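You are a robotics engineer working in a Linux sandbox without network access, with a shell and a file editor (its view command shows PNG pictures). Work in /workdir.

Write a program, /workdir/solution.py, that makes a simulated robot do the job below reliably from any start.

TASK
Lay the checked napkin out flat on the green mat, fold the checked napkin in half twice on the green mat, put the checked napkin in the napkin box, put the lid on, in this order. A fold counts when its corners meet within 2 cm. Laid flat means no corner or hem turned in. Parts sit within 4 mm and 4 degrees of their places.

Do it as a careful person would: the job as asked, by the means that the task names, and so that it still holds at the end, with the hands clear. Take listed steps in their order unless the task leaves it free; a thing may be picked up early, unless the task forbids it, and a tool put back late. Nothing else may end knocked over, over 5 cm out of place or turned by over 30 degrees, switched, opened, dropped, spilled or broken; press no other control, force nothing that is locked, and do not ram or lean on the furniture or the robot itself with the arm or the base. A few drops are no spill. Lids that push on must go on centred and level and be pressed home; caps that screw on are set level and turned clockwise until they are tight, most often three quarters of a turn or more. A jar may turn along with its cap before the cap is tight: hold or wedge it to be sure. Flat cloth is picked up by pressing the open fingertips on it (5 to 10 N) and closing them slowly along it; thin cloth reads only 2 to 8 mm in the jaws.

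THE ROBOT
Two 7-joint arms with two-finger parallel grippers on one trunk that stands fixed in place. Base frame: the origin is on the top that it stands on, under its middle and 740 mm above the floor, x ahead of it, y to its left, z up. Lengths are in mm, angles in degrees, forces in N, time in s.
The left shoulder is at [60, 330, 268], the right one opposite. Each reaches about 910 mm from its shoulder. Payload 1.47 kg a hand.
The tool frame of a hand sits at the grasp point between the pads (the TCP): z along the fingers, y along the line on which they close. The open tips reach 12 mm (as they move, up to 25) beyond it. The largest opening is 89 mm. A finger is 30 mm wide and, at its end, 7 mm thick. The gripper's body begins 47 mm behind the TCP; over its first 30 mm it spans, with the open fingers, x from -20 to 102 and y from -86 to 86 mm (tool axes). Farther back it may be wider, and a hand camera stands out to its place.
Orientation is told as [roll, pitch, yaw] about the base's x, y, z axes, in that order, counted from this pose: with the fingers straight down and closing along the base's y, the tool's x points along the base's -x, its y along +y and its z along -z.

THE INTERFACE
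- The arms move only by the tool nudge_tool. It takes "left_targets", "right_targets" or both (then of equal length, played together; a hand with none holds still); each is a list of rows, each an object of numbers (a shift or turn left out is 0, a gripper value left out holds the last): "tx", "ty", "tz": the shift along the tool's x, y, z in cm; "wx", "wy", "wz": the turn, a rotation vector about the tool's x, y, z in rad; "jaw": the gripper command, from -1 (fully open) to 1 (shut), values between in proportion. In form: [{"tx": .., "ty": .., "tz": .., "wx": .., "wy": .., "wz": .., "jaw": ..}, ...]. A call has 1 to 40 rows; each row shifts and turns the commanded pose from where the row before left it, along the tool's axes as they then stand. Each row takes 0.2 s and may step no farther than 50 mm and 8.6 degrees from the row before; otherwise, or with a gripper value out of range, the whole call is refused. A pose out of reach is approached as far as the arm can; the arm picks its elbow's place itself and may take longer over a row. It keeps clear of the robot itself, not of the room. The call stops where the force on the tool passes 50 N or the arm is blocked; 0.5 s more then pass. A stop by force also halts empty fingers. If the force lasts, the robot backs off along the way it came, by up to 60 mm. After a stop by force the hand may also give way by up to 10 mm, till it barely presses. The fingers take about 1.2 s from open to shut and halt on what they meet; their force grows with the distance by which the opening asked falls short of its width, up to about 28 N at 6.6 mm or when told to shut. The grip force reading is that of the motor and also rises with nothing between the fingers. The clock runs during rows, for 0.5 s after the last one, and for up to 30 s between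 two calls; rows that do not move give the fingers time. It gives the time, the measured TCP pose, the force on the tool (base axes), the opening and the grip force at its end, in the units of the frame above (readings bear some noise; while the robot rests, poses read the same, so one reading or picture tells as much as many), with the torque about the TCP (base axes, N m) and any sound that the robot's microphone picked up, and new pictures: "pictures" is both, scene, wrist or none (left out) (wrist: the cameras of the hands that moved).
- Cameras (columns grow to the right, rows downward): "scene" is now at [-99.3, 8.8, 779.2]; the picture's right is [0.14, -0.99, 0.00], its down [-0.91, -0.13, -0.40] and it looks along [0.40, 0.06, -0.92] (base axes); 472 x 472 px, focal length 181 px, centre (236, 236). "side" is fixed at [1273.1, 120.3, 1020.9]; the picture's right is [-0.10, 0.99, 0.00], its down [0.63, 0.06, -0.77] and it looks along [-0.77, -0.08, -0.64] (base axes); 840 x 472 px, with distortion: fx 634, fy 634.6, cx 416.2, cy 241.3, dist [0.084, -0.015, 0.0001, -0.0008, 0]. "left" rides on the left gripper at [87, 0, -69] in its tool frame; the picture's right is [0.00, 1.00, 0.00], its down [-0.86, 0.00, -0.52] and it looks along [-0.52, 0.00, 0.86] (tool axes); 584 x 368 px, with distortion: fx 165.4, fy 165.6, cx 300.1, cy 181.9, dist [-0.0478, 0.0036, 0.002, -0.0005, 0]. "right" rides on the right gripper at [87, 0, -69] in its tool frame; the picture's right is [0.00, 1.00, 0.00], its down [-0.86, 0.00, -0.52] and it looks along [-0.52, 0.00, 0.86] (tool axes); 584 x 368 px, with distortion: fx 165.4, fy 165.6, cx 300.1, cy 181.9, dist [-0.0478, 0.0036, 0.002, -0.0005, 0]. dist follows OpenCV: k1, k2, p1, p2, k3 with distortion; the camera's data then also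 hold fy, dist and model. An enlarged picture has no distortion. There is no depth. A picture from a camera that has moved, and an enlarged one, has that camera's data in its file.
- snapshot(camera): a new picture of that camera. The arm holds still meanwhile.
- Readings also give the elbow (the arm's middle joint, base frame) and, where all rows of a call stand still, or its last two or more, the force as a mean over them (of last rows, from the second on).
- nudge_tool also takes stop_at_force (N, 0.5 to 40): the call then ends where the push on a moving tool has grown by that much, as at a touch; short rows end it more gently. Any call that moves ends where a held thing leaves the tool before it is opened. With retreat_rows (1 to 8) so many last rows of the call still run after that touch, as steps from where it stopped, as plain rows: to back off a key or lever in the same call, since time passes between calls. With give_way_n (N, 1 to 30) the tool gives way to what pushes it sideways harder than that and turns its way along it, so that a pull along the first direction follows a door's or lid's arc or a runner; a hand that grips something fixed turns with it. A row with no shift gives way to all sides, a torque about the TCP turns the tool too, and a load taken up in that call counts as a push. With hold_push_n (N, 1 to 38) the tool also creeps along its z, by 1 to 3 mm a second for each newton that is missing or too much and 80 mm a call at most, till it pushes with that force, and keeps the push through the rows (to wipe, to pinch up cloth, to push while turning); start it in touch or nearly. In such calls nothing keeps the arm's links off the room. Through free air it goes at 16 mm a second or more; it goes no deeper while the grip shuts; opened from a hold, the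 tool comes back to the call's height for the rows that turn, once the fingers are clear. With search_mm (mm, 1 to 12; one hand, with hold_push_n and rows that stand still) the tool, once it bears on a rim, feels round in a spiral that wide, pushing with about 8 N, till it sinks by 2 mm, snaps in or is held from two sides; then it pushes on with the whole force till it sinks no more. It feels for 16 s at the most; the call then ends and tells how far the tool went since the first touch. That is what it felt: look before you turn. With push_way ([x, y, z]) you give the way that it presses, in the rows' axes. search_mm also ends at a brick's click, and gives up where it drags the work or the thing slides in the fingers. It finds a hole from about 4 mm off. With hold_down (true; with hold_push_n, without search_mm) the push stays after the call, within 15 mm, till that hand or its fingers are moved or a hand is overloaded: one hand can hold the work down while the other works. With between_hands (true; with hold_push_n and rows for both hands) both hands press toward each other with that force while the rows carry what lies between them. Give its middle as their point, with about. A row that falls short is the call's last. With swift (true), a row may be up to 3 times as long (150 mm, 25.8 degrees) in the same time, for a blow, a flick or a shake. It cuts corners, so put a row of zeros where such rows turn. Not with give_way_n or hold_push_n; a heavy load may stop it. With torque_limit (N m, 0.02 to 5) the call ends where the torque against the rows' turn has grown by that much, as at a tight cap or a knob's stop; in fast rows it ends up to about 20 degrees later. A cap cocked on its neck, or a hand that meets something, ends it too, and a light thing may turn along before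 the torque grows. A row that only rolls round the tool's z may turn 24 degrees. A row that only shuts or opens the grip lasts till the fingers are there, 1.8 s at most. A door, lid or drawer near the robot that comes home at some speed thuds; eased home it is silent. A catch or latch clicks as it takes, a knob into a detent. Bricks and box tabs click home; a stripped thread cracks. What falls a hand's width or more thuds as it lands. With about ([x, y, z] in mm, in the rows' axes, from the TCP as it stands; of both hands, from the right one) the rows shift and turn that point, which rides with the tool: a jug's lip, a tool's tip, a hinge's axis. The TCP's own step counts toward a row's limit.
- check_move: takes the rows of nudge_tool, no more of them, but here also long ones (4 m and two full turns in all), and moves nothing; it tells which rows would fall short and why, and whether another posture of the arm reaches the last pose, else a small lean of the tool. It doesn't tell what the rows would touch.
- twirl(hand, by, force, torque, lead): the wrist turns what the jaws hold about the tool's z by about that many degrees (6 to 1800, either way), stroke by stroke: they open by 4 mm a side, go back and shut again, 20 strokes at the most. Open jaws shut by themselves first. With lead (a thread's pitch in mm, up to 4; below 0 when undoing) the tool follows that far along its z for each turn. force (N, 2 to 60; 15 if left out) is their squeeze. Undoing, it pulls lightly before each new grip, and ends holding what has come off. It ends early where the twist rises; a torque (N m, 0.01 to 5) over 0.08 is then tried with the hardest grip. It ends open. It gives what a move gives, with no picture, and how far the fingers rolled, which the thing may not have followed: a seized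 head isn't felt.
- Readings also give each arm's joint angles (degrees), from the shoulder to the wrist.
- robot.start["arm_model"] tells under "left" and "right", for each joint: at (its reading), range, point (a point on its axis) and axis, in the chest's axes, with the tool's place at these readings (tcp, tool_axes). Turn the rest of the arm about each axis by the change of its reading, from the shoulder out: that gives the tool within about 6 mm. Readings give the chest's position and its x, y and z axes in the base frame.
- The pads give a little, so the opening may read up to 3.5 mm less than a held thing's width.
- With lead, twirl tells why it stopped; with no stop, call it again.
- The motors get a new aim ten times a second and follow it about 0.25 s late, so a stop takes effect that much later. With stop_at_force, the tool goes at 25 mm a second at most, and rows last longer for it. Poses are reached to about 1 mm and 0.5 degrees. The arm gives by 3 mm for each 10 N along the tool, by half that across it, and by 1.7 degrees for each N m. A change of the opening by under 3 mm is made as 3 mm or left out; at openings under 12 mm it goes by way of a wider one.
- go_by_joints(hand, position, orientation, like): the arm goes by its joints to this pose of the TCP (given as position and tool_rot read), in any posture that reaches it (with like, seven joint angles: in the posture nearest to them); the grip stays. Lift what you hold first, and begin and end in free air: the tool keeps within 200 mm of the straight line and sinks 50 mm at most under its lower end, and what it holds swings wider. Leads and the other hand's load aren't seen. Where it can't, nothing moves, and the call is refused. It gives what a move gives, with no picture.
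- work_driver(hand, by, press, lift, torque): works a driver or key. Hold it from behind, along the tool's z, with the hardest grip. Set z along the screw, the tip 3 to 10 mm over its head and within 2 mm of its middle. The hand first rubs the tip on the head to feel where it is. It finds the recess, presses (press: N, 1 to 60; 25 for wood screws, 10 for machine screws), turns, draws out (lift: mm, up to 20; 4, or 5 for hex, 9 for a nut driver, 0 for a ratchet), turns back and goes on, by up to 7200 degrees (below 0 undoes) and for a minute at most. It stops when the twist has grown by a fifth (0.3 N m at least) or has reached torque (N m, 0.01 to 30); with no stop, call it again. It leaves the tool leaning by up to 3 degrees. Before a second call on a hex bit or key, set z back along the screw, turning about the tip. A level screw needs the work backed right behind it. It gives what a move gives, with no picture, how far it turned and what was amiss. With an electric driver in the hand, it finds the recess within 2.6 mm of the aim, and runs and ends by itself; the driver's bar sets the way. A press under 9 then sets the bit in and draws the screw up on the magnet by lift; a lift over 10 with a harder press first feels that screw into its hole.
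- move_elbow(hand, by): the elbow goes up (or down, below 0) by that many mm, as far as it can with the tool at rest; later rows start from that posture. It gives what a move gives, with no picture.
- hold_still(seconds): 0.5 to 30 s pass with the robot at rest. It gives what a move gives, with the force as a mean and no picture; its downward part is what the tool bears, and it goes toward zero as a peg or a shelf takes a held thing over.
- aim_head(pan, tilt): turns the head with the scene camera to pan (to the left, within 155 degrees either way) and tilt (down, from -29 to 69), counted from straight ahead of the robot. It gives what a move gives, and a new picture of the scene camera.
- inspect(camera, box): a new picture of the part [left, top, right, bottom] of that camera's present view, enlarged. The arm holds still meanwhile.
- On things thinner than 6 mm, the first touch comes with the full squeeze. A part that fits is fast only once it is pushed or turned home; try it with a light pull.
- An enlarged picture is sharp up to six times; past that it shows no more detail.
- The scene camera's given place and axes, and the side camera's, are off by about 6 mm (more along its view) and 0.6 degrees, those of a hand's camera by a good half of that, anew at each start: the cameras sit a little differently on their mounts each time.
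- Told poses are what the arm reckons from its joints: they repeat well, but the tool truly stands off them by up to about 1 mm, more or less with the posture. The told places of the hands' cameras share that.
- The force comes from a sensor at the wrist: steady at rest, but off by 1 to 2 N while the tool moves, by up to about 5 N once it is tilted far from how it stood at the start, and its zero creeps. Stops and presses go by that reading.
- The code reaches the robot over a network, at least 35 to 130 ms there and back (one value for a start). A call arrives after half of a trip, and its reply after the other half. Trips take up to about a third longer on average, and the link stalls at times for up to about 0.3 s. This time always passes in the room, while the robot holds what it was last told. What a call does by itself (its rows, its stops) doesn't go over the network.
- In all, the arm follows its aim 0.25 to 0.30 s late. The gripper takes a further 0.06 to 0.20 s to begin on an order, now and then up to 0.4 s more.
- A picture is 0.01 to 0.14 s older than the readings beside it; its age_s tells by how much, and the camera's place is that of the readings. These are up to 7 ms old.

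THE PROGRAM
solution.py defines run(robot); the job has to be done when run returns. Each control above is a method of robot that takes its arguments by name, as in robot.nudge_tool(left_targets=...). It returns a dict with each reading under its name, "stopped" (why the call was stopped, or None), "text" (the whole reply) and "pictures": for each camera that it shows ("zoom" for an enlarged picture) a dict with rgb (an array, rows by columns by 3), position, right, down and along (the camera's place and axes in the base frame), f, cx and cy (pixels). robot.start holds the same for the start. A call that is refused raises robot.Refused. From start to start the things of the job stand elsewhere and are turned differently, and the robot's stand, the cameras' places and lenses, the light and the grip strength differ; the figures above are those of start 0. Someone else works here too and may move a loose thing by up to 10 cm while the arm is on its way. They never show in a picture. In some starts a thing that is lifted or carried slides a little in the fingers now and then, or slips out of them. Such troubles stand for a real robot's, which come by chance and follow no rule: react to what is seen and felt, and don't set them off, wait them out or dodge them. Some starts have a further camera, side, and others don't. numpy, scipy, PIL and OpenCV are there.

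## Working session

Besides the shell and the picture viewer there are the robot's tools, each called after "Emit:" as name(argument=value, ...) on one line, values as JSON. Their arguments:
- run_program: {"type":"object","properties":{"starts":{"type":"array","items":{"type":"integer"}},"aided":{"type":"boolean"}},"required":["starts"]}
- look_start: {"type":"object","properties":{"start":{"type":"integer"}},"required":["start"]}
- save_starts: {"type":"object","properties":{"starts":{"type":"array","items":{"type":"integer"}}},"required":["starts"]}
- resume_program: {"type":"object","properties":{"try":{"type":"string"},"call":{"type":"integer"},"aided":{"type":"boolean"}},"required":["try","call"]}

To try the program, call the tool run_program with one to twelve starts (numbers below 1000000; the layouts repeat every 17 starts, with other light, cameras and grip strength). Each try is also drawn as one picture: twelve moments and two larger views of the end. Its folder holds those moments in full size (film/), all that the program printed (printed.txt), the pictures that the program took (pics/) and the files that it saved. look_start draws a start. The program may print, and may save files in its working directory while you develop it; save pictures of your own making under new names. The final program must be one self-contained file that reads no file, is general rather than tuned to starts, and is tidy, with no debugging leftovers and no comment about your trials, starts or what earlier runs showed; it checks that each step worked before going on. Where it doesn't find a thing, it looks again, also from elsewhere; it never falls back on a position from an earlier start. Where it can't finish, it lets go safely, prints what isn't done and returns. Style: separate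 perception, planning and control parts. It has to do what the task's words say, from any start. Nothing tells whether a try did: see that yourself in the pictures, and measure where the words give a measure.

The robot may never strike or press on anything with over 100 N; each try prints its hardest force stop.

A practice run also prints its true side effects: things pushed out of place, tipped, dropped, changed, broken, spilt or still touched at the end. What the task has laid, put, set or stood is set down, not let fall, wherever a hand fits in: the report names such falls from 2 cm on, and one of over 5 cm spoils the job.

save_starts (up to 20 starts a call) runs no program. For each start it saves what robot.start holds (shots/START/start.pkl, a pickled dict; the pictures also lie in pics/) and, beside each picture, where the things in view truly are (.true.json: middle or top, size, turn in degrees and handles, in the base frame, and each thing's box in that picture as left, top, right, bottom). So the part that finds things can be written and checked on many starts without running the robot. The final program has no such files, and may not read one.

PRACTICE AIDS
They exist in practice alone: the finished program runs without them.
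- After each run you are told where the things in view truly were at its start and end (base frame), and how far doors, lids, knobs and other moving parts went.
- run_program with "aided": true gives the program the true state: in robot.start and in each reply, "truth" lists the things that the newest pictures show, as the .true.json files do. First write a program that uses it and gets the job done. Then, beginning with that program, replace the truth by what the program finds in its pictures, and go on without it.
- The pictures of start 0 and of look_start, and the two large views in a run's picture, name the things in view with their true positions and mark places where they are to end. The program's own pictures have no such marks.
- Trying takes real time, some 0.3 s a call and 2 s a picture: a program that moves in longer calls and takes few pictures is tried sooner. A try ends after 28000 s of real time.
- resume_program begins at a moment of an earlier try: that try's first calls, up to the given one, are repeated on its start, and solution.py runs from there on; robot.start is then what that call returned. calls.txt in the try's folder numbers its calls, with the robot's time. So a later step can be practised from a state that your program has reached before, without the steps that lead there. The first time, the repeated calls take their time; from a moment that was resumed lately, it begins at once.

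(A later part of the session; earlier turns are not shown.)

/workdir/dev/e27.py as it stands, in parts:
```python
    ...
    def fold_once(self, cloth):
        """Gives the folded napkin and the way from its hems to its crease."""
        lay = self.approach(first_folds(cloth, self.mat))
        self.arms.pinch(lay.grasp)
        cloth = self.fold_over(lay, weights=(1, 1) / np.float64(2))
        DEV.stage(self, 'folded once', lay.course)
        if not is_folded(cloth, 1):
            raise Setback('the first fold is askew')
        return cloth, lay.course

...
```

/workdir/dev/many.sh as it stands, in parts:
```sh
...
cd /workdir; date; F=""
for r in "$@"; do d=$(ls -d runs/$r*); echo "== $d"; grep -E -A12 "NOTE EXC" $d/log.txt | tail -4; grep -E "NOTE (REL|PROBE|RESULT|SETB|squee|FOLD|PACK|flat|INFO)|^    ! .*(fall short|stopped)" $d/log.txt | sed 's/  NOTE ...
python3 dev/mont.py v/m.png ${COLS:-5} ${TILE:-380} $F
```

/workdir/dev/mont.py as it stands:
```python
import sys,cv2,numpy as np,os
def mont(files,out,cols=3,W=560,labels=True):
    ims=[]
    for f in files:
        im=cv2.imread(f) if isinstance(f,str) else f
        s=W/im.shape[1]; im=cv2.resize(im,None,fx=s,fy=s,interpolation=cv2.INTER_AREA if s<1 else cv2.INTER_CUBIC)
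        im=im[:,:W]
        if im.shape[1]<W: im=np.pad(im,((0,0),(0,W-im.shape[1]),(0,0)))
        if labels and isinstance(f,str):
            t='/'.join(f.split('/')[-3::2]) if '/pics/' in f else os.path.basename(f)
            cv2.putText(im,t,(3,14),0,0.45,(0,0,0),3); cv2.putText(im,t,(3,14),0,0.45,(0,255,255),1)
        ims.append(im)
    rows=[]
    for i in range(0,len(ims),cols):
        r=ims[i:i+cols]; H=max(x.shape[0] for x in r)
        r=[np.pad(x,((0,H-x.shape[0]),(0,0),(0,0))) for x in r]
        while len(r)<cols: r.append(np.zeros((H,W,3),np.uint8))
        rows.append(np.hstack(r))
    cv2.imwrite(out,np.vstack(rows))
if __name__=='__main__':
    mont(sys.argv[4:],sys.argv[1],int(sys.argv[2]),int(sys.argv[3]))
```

```bash
cd /workdir; for s in 0 1 2 3 4 5 6 7 8 9 10 12; do echo "== $s: $(grep -A3 'NOTE plan' runs/028_start$s/log.txt | grep 'NOTE plan' | tail -4 | sed 's/  NOTE plan //' | cut -d' ' -f1-3 | tr '\n' ';')"; grep -E "NOTE (RESULT|INFO|SETB|squee)" runs/028_start$s/log.txt | sed 's/  NOTE //; s/, /,/g' | cut -c1-120 | tr '\n' '|'; echo; done; cat dev/x29.py | head -70; grep -E "NOTE (REL|RESULT|INFO|squee)" runs/031_start2/log.txt | cut -c1-150
```

```text
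== 0: loose w308 rl;loose w308 rl;tip w308 r;loose w414 rl;

== 1: hem w308 rl;hem w314 rl;hem w168 l;hem w166 l;
SETBACK the cloth has slipped from the fingers|RESULT f1 Z press [14,41,298,302,307,310] top 23.0|RESULT f2 Z fall [22,23,38,41,50,54] top 29.0|SETBACK the napkin does not lie folded in the box|RESULT packed [34,36,37,41,62,72] top 37.0|
== 2: hem w308 lr;hem w313 lr;hem w161 l;hem w195 l;
RESULT f1 Z fall [11,12,309,312,312,315] top 15.0|RESULT f2 C fall [10,83,88,141,157,163] top 29.0|SETBACK the napkin does not lie folded in the box|RESULT packed [17,58,63,105,121,125] top 57.0|
== 3: loose w395 rl;tip w308 r;loose w414 rl;loose w308 rl;

== 4: hem w308 lr;sweep [array([ 415.1,;sweep [array([216.5, 148.7]),;hem w308 rl;
SETBACK the right hand fell short of its aim|
== 5: hem w308 lr;hem w312 lr;hem w164 rl;hem w179 l;
SETBACK the grip on the lid failed|RESULT f1 O press [18,23,289,299,301,310] top 14.0|RESULT f2 Z fall [16,17,18,27,30,40] top 17.0|SETBACK the napkin does not lie folded in the box|RESULT packed [84,101,109,132,200,242] top 60.0|
== 6: hem w308 lr;hem w313 lr;hem w156 r;hem w147 l;
RESULT f1 Z fall [5,16,308,308,309,309] top 17.0|RESULT f2 Z fall [9,11,14,158,160,161] top 25.0|SETBACK the napkin does not lie folded in the box|RESULT packed [44,55,85,141,170,178] top 47.0|
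== 7: hem w308 lr;hem w315 lr;hem w162 l;hem w114 l;
RESULT f1 Z press [19,39,294,295,312,312] top 22.0|RESULT f2 Z press [46,51,69,112,145,151] top 29.0|SETBACK the napkin does not lie folded in the box|RESULT packed [32,68,80,104,137,145] top 53.0|
== 8: loose w308 lr;hem w308 lr;hem w315 lr;hem w152 l;
RESULT f1 C fall [6,21,303,307,314,318] top 15.0|
== 9: hem w308 rl;hem w316 rl;hem w166 l;hem w149 l;
RESULT f1 C press [12,19,299,299,311,311] top 16.0|RESULT f2 Z press [85,109,112,141,174,204] top 43.0|SETBACK the napkin does not lie folded in the box|RESULT packed [34,75,82,114,141,175] top 57.0|
== 10: hem w308 rl;hem w315 rl;hem w153 l;hem w134 l;
RESULT f1 Z press [9,61,272,278,304,309] top 20.0|RESULT f2 Z press [30,41,66,69,98,118] top 44.0|SETBACK the napkin does not lie folded in the box|RESULT packed [32,51,77,90,105,124] top 45.0|
== 12: hem w308 rl;sweep [array([ 417.5,;sweep [array([221. ,;hem w308 lr;


def truth(job,tag,hands=HANDS,box=(170,90,430,300)):
    for hand in hands:
        d=job.arms.call('inspect',camera=hand,box=list(box)); cv2.imwrite(f'peek_{DEV.n+DEV.base:04d}_{tag}_{hand[0]}.png',d['pictures']['zoom']['rgb'][:,:,::-1])
    C=np.array(DEV.truth['checked napkin']['own_corners'],float)
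    DEV.note('T',tag,C[np.argsort(-C[:,1]//150)].astype(int).tolist(),[job.arms.opening(h) for h in HANDS]); return C
def one(hand,place,inward):
    return max((g for g in grasps_for(Hold('hem',[place],inward)) if hand in g.yaws),key=lambda g:-abs(g.yaws[hand]-easy_yaw(hand,place)))
def merge(ds): return {k:v for d in ds for k,v in d.items()}
def share(a,tag,free):
    out=[]
    for h in HANDS:
        M=np.array(a.readings[h+'_moment'])-free[h][1]; F=a.push(h)-free[h][0]
        out.append((round(F,1),np.round(1000*np.array([-M[1],M[0]])/max(F,0.5)).tolist()))
    DEV.note('SHARE',tag,out)
def zero(a): return {h:(a.push(h),np.array(a.readings[h+'_moment'])) for h in HANDS}
def lift_and_back(job,G,tag,z=90):
    a=job.arms; base=a.stance(HANDS)
    a.move([a.stance(HANDS,z=14),merge(g.stance(g.middle+30*g.hold.inward,z) for g in G)],may_stop=True); a.wait(HANDS,2)
    truth(job,tag)
    a.move([merge(g.stance(g.middle-s*g.hold.inward,zz) for g in G) for s,zz in ((0,40),(14,5))],step=20,may_stop=True)
    a.move([a.stance(HANDS)]*3+[a.stance(HANDS,z=60)],40,step=20)
def scoop_trial(job,G,hs,force,tag,bite=28):
    a=job.arms; ops=[float(o) for o in [*np.repeat(np.arange(bite+10,11,-5),2),0,0,0,0,0]]
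    S=[merge(g.pinning(max(o,4),-h) for g,h in zip(G,hs)) for o in ops]
    a.travel({h:raised(p) for h,p in S[0].items()},ops[0])
    a.move([lifted(S[0],30),lifted(S[0],4),lifted(S[0],4)],ops[0],step=25); f=zero(a)
    a.press(HANDS,force); a.wait(HANDS,2,hold_push_n=force); share(a,tag,f)
    sink={h:a.aim[h][2]-S[0][h][2] for h in HANDS}
    S=[{h:shifted(p,z=sink[h]) for h,p in s.items()} for s in S]
    a.move(S[:8],ops[:8]); share(a,tag+'mid',f); truth(job,tag+'mid',box=(210,130,390,270))
    a.move(S[8:],ops[8:])
    lift_and_back(job,G,tag)
def level_trial(job,G,opening,force,tag):
    a=job.arms; S=merge(g.stance(g.middle,0) for g in G); r=finger_reach(opening)-TIP
    a.travel({h:raised(p) for h,p in S.items()},opening)
    a.move([lifted(S,30),lifted(S,r+4),lifted(S,r+4)],opening,step=25); f=zero(a)
    a.press(HANDS,force); a.wait(HANDS,2,hold_push_n=force); share(a,tag,f)
    a.wait(HANDS,opening=0,hold_push_n=force)
    lift_and_back(job,G,tag)
def ends(job):
    cloth=job.survey(); truth(job,'before',())
    hs=sorted([h for h in edge_holds(cloth,0,0.001) if h.width<0.7*NAPKIN],key=lambda h:-h.places[0][1])
    C=np.array(DEV.truth['checked napkin']['own_corners'],float)[:,:2].mean(0)
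    return [(np.mean(h.places,0),h.inward,normal_toward(h.inward,C-np.mean(h.places,0)),h.width) for h in hs]
def experiment(robot):
    job=Job(robot); DEV.restore(job,'028_start2' if robot.start['clock']>340 else '028_start6')
    E=ends(job)
    scoop_trial(job,[one(h,m+28*i,i) for h,(m,i,o,w) in zip(HANDS,E)],(0.9,1.6),6,'scoop')
    E=ends(job)
    G=[one(h,m+o*w/2+10*unit(i-o),left_of(unit(i-o))) for h,(m,i,o,w) in zip(HANDS,E)]
    level_trial(job,G,56,6,'squeeze')
    E=ends(job)
    level_trial(job,[one(h,m+50*i+15*o,i) for h,(m,i,o,w) in zip(HANDS,E)],60,10,'deep60')
    ends(job)
  NOTE REL before [[-6, 66, 7], [-2, 77, 4], [306, 70, 2], [309, 81, 5]]
  NOTE squeezed [1.6, 2.4]
  NOTE REL squeezed [[9, 66, 19], [10, 65, 13], [299, 60, 2], [303, 69, 5]]
  NOTE REL hanging [[-62, 65, 333], [-62, 65, 327], [-44, 42, 46], [-40, 51, 44]]
  NOTE REL turn [[208, 66, 164], [209, 66, 158], [78, 23, 10], [61, 31, 8]]
  NOTE REL near [[127, 21, 39], [127, 21, 33], [79, 23, 11], [61, 31, 10]]
  NOTE REL landed [[83, 20, 10], [84, 20, 4], [77, 29, 1], [60, 39, 1]]
  NOTE REL released [[86, 29, 7], [93, 30, 4], [86, 38, 5], [73, 51, 1]]
  NOTE RESULT f2 [8, 9, 11, 19, 26, 29] top 38.0
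  NOTE squeezed [3.2]
  NOTE REL khang [[-126, 0, 288], [-63, -97, 3], [-77, -89, 13], [-114, 0, 276]]
  NOTE RESULT packed [13, 16, 186, 190, 195, 199] top 51.0
```

```bash
cd /workdir; for r in 029 030; do grep -E "NOTE (T|SHARE|INFO)" runs/$r*/log.txt | sed 's/  NOTE //; s/, /,/g; s/np.float64//g' | cut -c1-150; echo; done; grep -h -E "INFO (straddle|ridge|regrip)" runs/0[3-6]*/log.txt | sed 's/  NOTE INFO //' | tr '\n' '|'; sed -n '/STAGE flat/,$p' runs/028_start5/log.txt | grep -E "NOTE (REL|T |RES)" | cut -c1-140; grep -n "def \|'Z'\|'C'" dev/x28.py | head -30
```

```text
T before [[304,155,2],[294,159,5],[283,-156,7],[272,-152,4]] [88.8,88.8]
SHARE scoop [(4.6,[-15.0,-37.0]),(5.7,[-11.0,-2.0])]
SHARE scoopmid [(6.5,[-17.0,-22.0]),(8.7,[-2.0,-17.0])]
T scoopmid [[304,155,2],[294,159,4],[282,-157,7],[272,-153,5]] [23.2,23.6]
T scoop [[296,159,5],[297,127,90],[324,-139,58],[273,-150,2]] [2.0,8.0]
T before [[296,155,6],[294,159,2],[313,-153,2],[272,-151,3]] [88.8,88.4]
SHARE squeeze [(4.1,[-10.0,2.0]),(6.3,[-2.0,-3.0])]
T squeeze [[327,169,107],[322,174,104],[275,-126,81],[255,-124,95]] [1.6,2.4]
T before [[270,156,4],[272,155,1],[318,-141,14],[268,-146,10]] [88.4,88.4]
SHARE deep60 [(9.9,[-8.0,14.0]),(7.3,[-3.0,-7.0])]

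T before [[287,81,12],[292,81,13],[308,-226,5],[293,-228,1]] [89.0,88.3]
SHARE scoop [(6.1,[-11.0,-11.0]),(3.3,[-6.0,-12.0])]
SHARE scoopmid [(4.8,[-4.0,-6.0]),(3.6,[-11.0,-19.0])]
T scoopmid [[288,83,12],[294,83,13],[307,-226,5],[293,-228,1]] [23.0,22.7]
T scoop [[303,49,97],[305,26,104],[308,-196,92],[298,-220,1]] [1.9,1.6]
T before [[298,89,11],[299,86,13],[303,-222,8],[291,-221,1]] [88.3,89.0]
SHARE squeeze [(3.4,[-12.0,12.0]),(6.4,[-2.0,0.0])]

straddle [4.0]|straddle [2.8]|straddle [3.3]|straddle [2.8]|straddle [3.1]|straddle [3.2]|straddle [2.0]|straddle [3.2]|straddle [10.6]|straddle [10.3]|straddle [2.7]|straddle [3.2]|straddle [2.9]|straddle [3.1]|straddle 3.6|straddle 2.7|straddle 2.3|straddle 2.3|straddle 2.3|straddle 2.7|straddle 2.7|straddle 2.7|straddle 2.7|straddle 2.7|ridge 9.2|ridge 8.4|ridge 8.0|straddle 2.1|straddle 3.6|straddle 2.7|straddle 2.7|regrip 2.1|straddle 3.1|  NOTE REL f1 before [[-13, -148, 11], [-10, 151, 1], [285, -156, 14], [297, 156, 1]]
  NOTE REL f1 hanging [[-82, -144, 313], [-76, 146, 311], [-59, -160, 18], [-78, 144, 19]]
  NOTE REL f1 turn [[186, -142, 145], [195, 147, 142], [-2, -160, 1], [-7, 152, 9]]
  NOTE REL f1 landed [[8, -141, 17], [13, 143, 15], [-14, -153, 1], [-2, 157, 9]]
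  NOTE REL f1 released [[-1, -144, 9], [7, 145, 2], [-21, -153, 1], [-4, 157, 9]]
  NOTE REL f1 end [[-1, -144, 9], [7, 145, 2], [-21, -153, 1], [-4, 157, 9]]
  NOTE RESULT f1 O press [18, 23, 289, 299, 301, 310] top 14.0
  NOTE REL f2 before [[-22, -77, 9], [-11, -66, 2], [279, -61, 9], [288, -81, 1]]
  NOTE REL f2 hanging [[-71, -76, 308], [-71, -60, 303], [-46, -47, 5], [-42, -70, 1]]
  NOTE REL f2 turn [[200, -77, 140], [200, -61, 135], [24, -51, 6], [20, -78, 1]]
  NOTE REL f2 landed [[12, -74, 14], [12, -58, 9], [0, -65, 1], [-3, -92, 1]]
  NOTE REL f2 released [[-2, -73, 16], [0, -58, 8], [-14, -66, 5], [-19, -92, 1]]
  NOTE REL f2 end [[-2, -73, 16], [0, -58, 8], [-14, -66, 5], [-19, -92, 1]]
  NOTE RESULT f2 Z fall [16, 17, 18, 27, 30, 40] top 17.0
  NOTE RESULT packed [84, 101, 109, 132, 200, 242] top 60.0
3:VAR={0:(17,'Z','press','1Z','press'),1:(45,'Z','press','1Z','fall'),2:(17,'Z','fall','1C','fall'),3:(45,'Z','fall','1C','press'),
4:     4:(17,'O','press','2Z','press'),5:(45,'O','press','2Z','fall'),7:(30,'Z','press','1Z','press'),8:(17,'C','fall','1Z','fall'),
5:     9:(45,'C','press','1Z','press'),12:(30,'O','fall','2Z','press'),6:(30,'Z','fall','1Z','fall'),10:(45,'Z','press','1Z','press')}
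7:def true_corners(job,tag,box=(150,90,450,300),hand='left'):
10:def rel(C,o,c,tag):
12:def release(job,hands,inward,how):
18:def do_fold(job,lay,mode,how,tag,thick=None,w=(0.5,0.5)):
24:    if mode=='C':
50:def experiment(robot):
61:    holds=sorted(edge_holds(cloth,SHALLOW if m1!='C' else BITE),key=lambda h:-reuse(h,last))[:1]
62:    if m1=='C':
65:        lay=job.approach(plan_fold(holds,job.mat,(0,180) if m1=='Z' else (55,-55,125,-125),NAPKIN-BITE))
66:    cloth,toward=do_fold(job,lay,m1[0],r1,'f1',0.8 if m1=='C' else None)
```

```bash
cd /workdir; for r in 036 043 046 047 048 051 052 053 054 056 057; do d=$(ls -d runs/$r*); echo "== $r $(grep -m1 'INFO variant' $d/log.txt | cut -c20-)"; grep -E "NOTE (REL (tent|pinched|hang|end)|INFO [^v])" $d/log.txt | sed 's/  NOTE //; s/, /,/g; s/REL //' | cut -c1-150; done; sed -n '/def fold2/,/^def experiment/p' dev/x40.py | head -120
```

```text
== 036  Mfirst
tent [[-147,-43,5],[-144,-34,2],[148,-56,4],[150,-45,7]]
hang [[-236,60,35],[-229,64,42],[-259,66,32],[-265,59,42]]
end [[-155,43,1],[-142,57,1],[-160,62,2],[-157,58,6]]
== 043  039_start8,regrip,45,26,22
tent [[-131,77,1],[-138,75,1],[132,76,3],[144,73,2]]
tent [[-129,78,1],[-137,75,1],[130,76,3],[143,73,3]]
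INFO openings [2.1,2.1]
pinched [[-111,89,1],[-126,81,1],[114,84,5],[133,77,4]]
hang [[221,83,51],[239,73,25],[254,90,56],[250,78,27]]
end [[143,77,4],[163,48,1],[141,86,5],[171,73,5]]
== 046  039_start8,tow,45,28,15,38
tent [[-131,76,2],[-132,80,1],[127,78,4],[134,82,4]]
INFO straddle 3.6
INFO openings [2.1,3.6]
pinched [[-115,87,1],[-114,90,1],[100,90,3],[116,92,3]]
hang [[228,64,32],[239,80,38],[279,73,63],[277,73,43]]
end [[139,87,1],[142,87,3],[122,98,5],[140,100,8]]
== 047  039_start8,tow,45,40,25,40
tent [[-124,84,2],[-123,88,1],[125,75,4],[130,77,3]]
INFO straddle 2.7
INFO openings [1.7,2.7]
pinched [[-113,87,2],[-114,91,1],[117,77,4],[121,79,4]]
hang [[213,81,48],[217,83,42],[239,63,40],[237,58,29]]
end [[133,85,7],[142,82,4],[145,80,6],[152,79,6]]
== 048  039_start8,feed,45,30,26,40,15,4
INFO straddle 2.3
INFO openings [1.7,2.3]
pinched [[-116,81,2],[-118,85,1],[130,67,5],[138,68,4]]
hang [[228,77,42],[229,78,34],[271,63,48],[258,49,10]]
end [[141,74,9],[155,72,3],[157,66,4],[184,54,5]]
== 051  039_start8,deep,45,20,35,32,20,40,0
INFO M 2.3
INFO straddle 2.7
INFO openings [2.3,2.7]
pinched [[-113,80,2],[-113,84,1],[112,80,4],[118,83,4]]
hang [[218,82,50],[230,83,40],[248,80,48],[249,80,37]]
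end [[130,87,10],[144,80,1],[143,79,6],[148,82,6]]
== 052  039_start8,deep,35,8,30,30,18,40,4
INFO M 2.3
INFO straddle 2.7
INFO openings [2.3,2.7]
pinched [[-103,82,1],[-102,85,1],[110,73,4],[114,76,3]]
hang [[220,77,53],[233,78,44],[246,73,49],[246,71,39]]
end [[112,91,12],[132,83,1],[137,78,3],[141,81,1]]
== 053  039_start8,spread,1,32,66,84,0,18
INFO straddle 2.7
INFO openings [2.3,2.7]
pinched [[-101,85,2],[-100,90,1],[127,57,4],[133,59,3]]
hang [[224,74,54],[234,76,46],[244,57,32],[246,53,18]]
end [[105,74,12],[129,64,1],[154,60,4],[159,61,3]]
== 054  039_start8,spread,0,24,60,84,14,18
INFO straddle 2.7
INFO openings [1.7,2.7]
pinched [[-112,86,2],[-115,89,1],[112,81,4],[123,81,4]]
hang [[223,79,49],[229,79,35],[246,78,50],[245,72,34]]
end [[132,85,8],[142,78,2],[141,80,5],[154,77,8]]
== 056  039_start8,tow,45,18,10,40,n152
tent [[-137,71,2],[-137,75,1],[138,65,4],[143,67,3]]
INFO straddle 2.7
INFO openings [1.7,2.7]
pinched [[-113,81,2],[-115,83,1],[110,79,5],[116,81,4]]
hang [[219,72,49],[226,74,39],[246,72,50],[245,70,38]]
end [[132,84,6],[143,76,2],[141,84,9],[147,84,9]]
INFO far 172.5
== 057  039_start8,n150
tent [[-144,64,2],[-144,67,1],[143,63,4],[147,65,4]]
INFO ridge 9.2
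INFO ridge 8.4
INFO ridge 8.0
pinched [[-130,70,1],[-137,68,1],[116,78,2],[139,67,4]]
hang [[234,71,34],[182,-32,1],[241,79,50],[275,-79,-34]]
end [[151,68,6],[126,-45,1],[142,75,8],[220,-100,6]]
def fold2(job,cloth,toward,V):
    a=job.arms; kind=V[0]; C0=corners_now()
    if kind=='lean':
        lean,s,inset=map(float,V[1:4])
        lay=job.approach(second_folds(cloth,toward,job.mat,job.blocks))
        DEV.corners(job,lay,'before')
        M=list(lay.grasp.yaws)[0]; d=unit(lay.hold.places[0]-lay.hold.places[1])
        spot=shifted(lay.grasp.start[M],-28*d,finger_reach(89)-TIP)
        a.travel({M:raised(spot)},89); a.move([{M:shifted(spot,z=20)},{M:shifted(spot,z=5)}],step=25)
        a.press([M],3); a.move([a.stance([M],s*d)],step=4); a.wait([M],1); a.move([a.stance([M],z=20)])
        cloth=job.survey(); C=corners_now(); DEV.note('INFO slid',np.round((C-C0)[:,:2]@d).tolist())
        lay=job.approach(second_folds(cloth,toward,job.mat,job.blocks))
        d=unit(lay.hold.places[0]-lay.hold.places[1])
        edge=cloth.run_to_edge(lay.hold.places[1]+np.arange(-20,21,4)[:,None]*left_of(d),-d)
        DEV.note('INFO edge',edge)
        hold=replace(lay.hold,places=[lay.hold.places[0],lay.hold.places[1]+(inset-edge)*d])
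        g=LeanGrasp(hold,lay.grasp.yaws); g.lean=lean; lay=replace(lay,grasp=g)
        DEV.corners(job,lay,'before')
        a.pinch(g.start,'middle')
        DEV.note('INFO openings',[a.opening(h) for h in g.yaws])
        DEV.corners(job,lay,'pinched')
    if kind=='regrip':
        tent,opening,down=map(float,V[1:4])
        lay=job.approach(second_folds(cloth,toward,job.mat,job.blocks)); g=lay.grasp
        DEV.corners(job,lay,'before')
        a.pinch(g.start,'middle'); a.move([lifted(g.start,tent)],step=10)
        DEV.corners(job,lay,'tent')
        P=list(g.yaws)[1]
        a.wait([P],3,opening); DEV.corners(job,lay,'tent')
        a.move([{P:shifted(g.start[P],z=tent-down)}],step=8); a.wait([P],opening=0,may_stop=True)
        a.move([lifted(g.start,tent+5)],step=10)
        DEV.note('INFO openings',[a.opening(h) for h in g.yaws])
        DEV.corners(job,lay,'pinched')
    if kind=='pressed':
        tent,opening,force=map(float,V[1:4])
        lay=job.approach(second_folds(cloth,toward,job.mat,job.blocks)); g=lay.grasp; M,P=g.yaws
        DEV.corners(job,lay,'before')
        a.pinch({M:g.start[M]},'middle'); a.move([{M:shifted(g.start[M],z=tent)}],step=10)
        r=finger_reach(opening)-TIP
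        a.move([{P:shifted(g.start[P],z=r+30)},{P:shifted(g.start[P],z=r+2.5)}],opening,step=20)
        a.press([P],force)
        DEV.corners(job,lay,'tent')
        a.wait([P],opening=0,hold_push_n=force,may_stop=True)
        a.move([a.stance([P],z=14)],0,may_stop=True)
        a.move([lifted(g.start,50)],0,step=12)
        DEV.note('INFO openings',[a.opening(h) for h in g.yaws])
        DEV.corners(job,lay,'pinched')
    if kind=='explore':
        lay=job.approach(second_folds(cloth,toward,job.mat,job.blocks)); g=lay.grasp; M,P=g.yaws
        d=unit(lay.hold.places[0]-lay.hold.places[1]); out=float(V[1])
        DEV.corners(job,lay,'before')
        a.pinch({M:shifted(g.start[M],out*d)},'middle'); DEV.note('INFO opening',a.opening(M))
        for step in V[2:]:
            tow,h,pitch=map(float,step.split('/'))
            m=shifted(g.start[M],(out+tow)*d,h); m=pose_at(m[:2]+TIP*np.sin(np.radians(pitch))*d,m[2],m[3],pitch*left_of(d))
            a.move([{M:m,P:shifted(g.start[P],(tow-75)*d,15)}],step=10); a.wait([P],1,89)
            z=a.call('inspect',camera=P,box=[150,130,450,330]); cv2.imwrite(f'peek_{DEV.n+DEV.base:04d}_{step.replace("/","-")}_l.png',z['pictures']['zoom']['rgb'][:,:,::-1])
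            C=corners_now()[DEV.order]; o=g.middle+tow*d; c=lay.hold.inward
            DEV.note('REL',step,np.round(np.c_[(C[:,:2]-o)@c,(C[:,:2]-o)@left_of(c),C[:,2]]).astype(int).tolist())
        return
    if kind=='tow':
        tent,tow,tips,opening=map(float,V[1:5])
        lay=job.approach(second_folds(cloth,toward,job.mat,job.blocks)); g=lay.grasp; M,P=g.yaws
        d=unit(lay.hold.places[0]-lay.hold.places[1])
        DEV.corners(job,lay,'before')
        a.pinch({M:g.start[M]},'middle')
        a.move([{M:shifted(g.start[M],z=tent),P:shifted(g.start[P],z=tips)}],step=12); a.wait([P],1,opening)
        a.move([a.stance(HANDS,tow*d)],step=8)
        g=Grasp(replace(g.hold,places=[p+tow*d for p in g.hold.places]),g.yaws); lay=replace(lay,grasp=g)
        DEV.corners(job,lay,'tent')
        for wider in (None,18,26):
            if wider: a.wait([P],3,wider)
            a.wait([P],opening=0,may_stop=True); DEV.note('INFO straddle',a.opening(P))
            if a.opening(P)<6: break
        a.move([lifted(g.start,50)],step=12)
        DEV.note('INFO openings',[a.opening(h) for h in g.yaws])
        DEV.corners(job,lay,'pinched')
    if kind=='feed':
        tent,tow,tips,opening,more,sink=map(float,V[1:7])
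        lay=job.approach(second_folds(cloth,toward,job.mat,job.blocks),30); g=lay.grasp; M,P=g.yaws
        d=unit(lay.hold.places[0]-lay.hold.places[1])
        DEV.corners(job,lay,'before')
        a.pinch({M:g.start[M]},'middle'); a.wait([P],1,opening)
        up={M:shifted(g.start[M],z=tent),P:shifted(g.start[P],z=tips)}
        a.move([up],step=20)
        a.move([a.stance(HANDS,tow*d)],step=8)
        z=a.call('inspect',camera=P,box=[200,130,400,270]); cv2.imwrite(f'peek_{DEV.n+DEV.base:04d}_ridge_l.png',z['pictures']['zoom']['rgb'][:,:,::-1])
        ops=[opening-8,opening-16,14.,14.,0.,0.,0.]; n=len(ops)
        st=[{M:shifted(a.aim[M],more*(k+1)/n*d),P:shifted(a.aim[P],more*(k+1)/n*d,-sink*(k+1)/n)} for k in range(n)]
        rows=a.rows(st,ops,40,8); T=a.targets(rows)
        for r in T[M+'_targets']: r.pop('jaw')
        a.call('nudge_tool',**T); a.aim.update(st[-1])
        g=Grasp(replace(g.hold,places=[p+(tow+more)*d for p in g.hold.places]),g.yaws); lay=replace(lay,grasp=g)
        for wider in (18,26):
            DEV.note('INFO straddle',a.opening(P))
            if a.opening(P)<6: break
            a.wait([P],3,wider); a.wait([P],opening=0,may_stop=True)
        a.move([lifted(g.start,50)],step=12)
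        DEV.note('INFO openings',[a.opening(h) for h in g.yaws])
        DEV.corners(job,lay,'pinched')
    if kind=='deep':
        first,low,tent,tow,tips,opening,out=map(float,V[1:8])
        lay=job.approach(second_folds(cloth,toward,job.mat,job.blocks),30); g=lay.grasp; M,P=g.yaws
        d=unit(lay.hold.places[0]-lay.hold.places[1])
        def shot(h,tag):
            z=a.call('inspect',camera=h,box=[200,130,400,270]); cv2.imwrite(f'peek_{DEV.n+DEV.base:04d}_{tag}_l.png',z['pictures']['zoom']['rgb'][:,:,::-1])
        DEV.corners(job,lay,'before')
        a.pinch({M:g.start[M]},'middle')
        a.move([{M:shifted(g.start[M],z=first)}],step=15); a.wait([M],3,34)
        a.move([{M:shifted(g.start[M],out*d,low)}],step=10); shot(M,'Mopen')
        a.wait([M],opening=0,may_stop=True); DEV.note('INFO M',a.opening(M))
        a.wait([P],1,opening)
        a.move([{M:shifted(g.start[M],out*d,tent),P:shifted(g.start[P],z=tips)}],step=20)
        a.move([a.stance(HANDS,tow*d)],step=8); shot(P,'ridge')
        g=Grasp(replace(g.hold,places=[g.hold.places[0]+(tow+out)*d,g.hold.places[1]+tow*d]),g.yaws); lay=replace(lay,grasp=g)
        C=corners_now()[DEV.order]; o=g.middle; c=lay.hold.inward
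        DEV.note('REL towed',np.round(np.c_[(C[:,:2]-o)@c,(C[:,:2]-o)@left_of(c),C[:,2]]).astype(int).tolist())
        for wider in (None,18,26):
            if wider: a.wait([P],3,wider)
            a.wait([P],opening=0,may_stop=True); DEV.note('INFO straddle',a.opening(P))
```

```bash
cd /workdir; F=""; for r in 051 052 054 056 063; do d=$(ls -d runs/$r*); F="$F $(ls -tr $d/peek_*hang* | head -1) $(ls -tr $d/peek_*landed* | head -1)"; python3 - <<E
import cv2,glob,numpy as np
f=sorted(glob.glob('$d/top_*'))[1]; im=cv2.imread(f); 
m=((im[:,:,2].astype(int)-im[:,:,1])>25).astype(np.uint8); m[:40]=0; m[-60:]=0; m[:,:60]=0; m[:,-80:]=0
m=cv2.morphologyEx(m,cv2.MORPH_OPEN,np.ones((7,7))); y,x=np.nonzero(m); cy,cx=int(np.median(y)),int(np.median(x))
cv2.imwrite('v/c$r.png',cv2.resize(im[max(cy-115,0):cy+115,cx-165:cx+165],None,fx=2,fy=2,interpolation=cv2.INTER_CUBIC))
E
F="$F v/c$r.png"; done; python3 dev/mont.py v/m.png 3 520 $F
```

```text
(no output)
```

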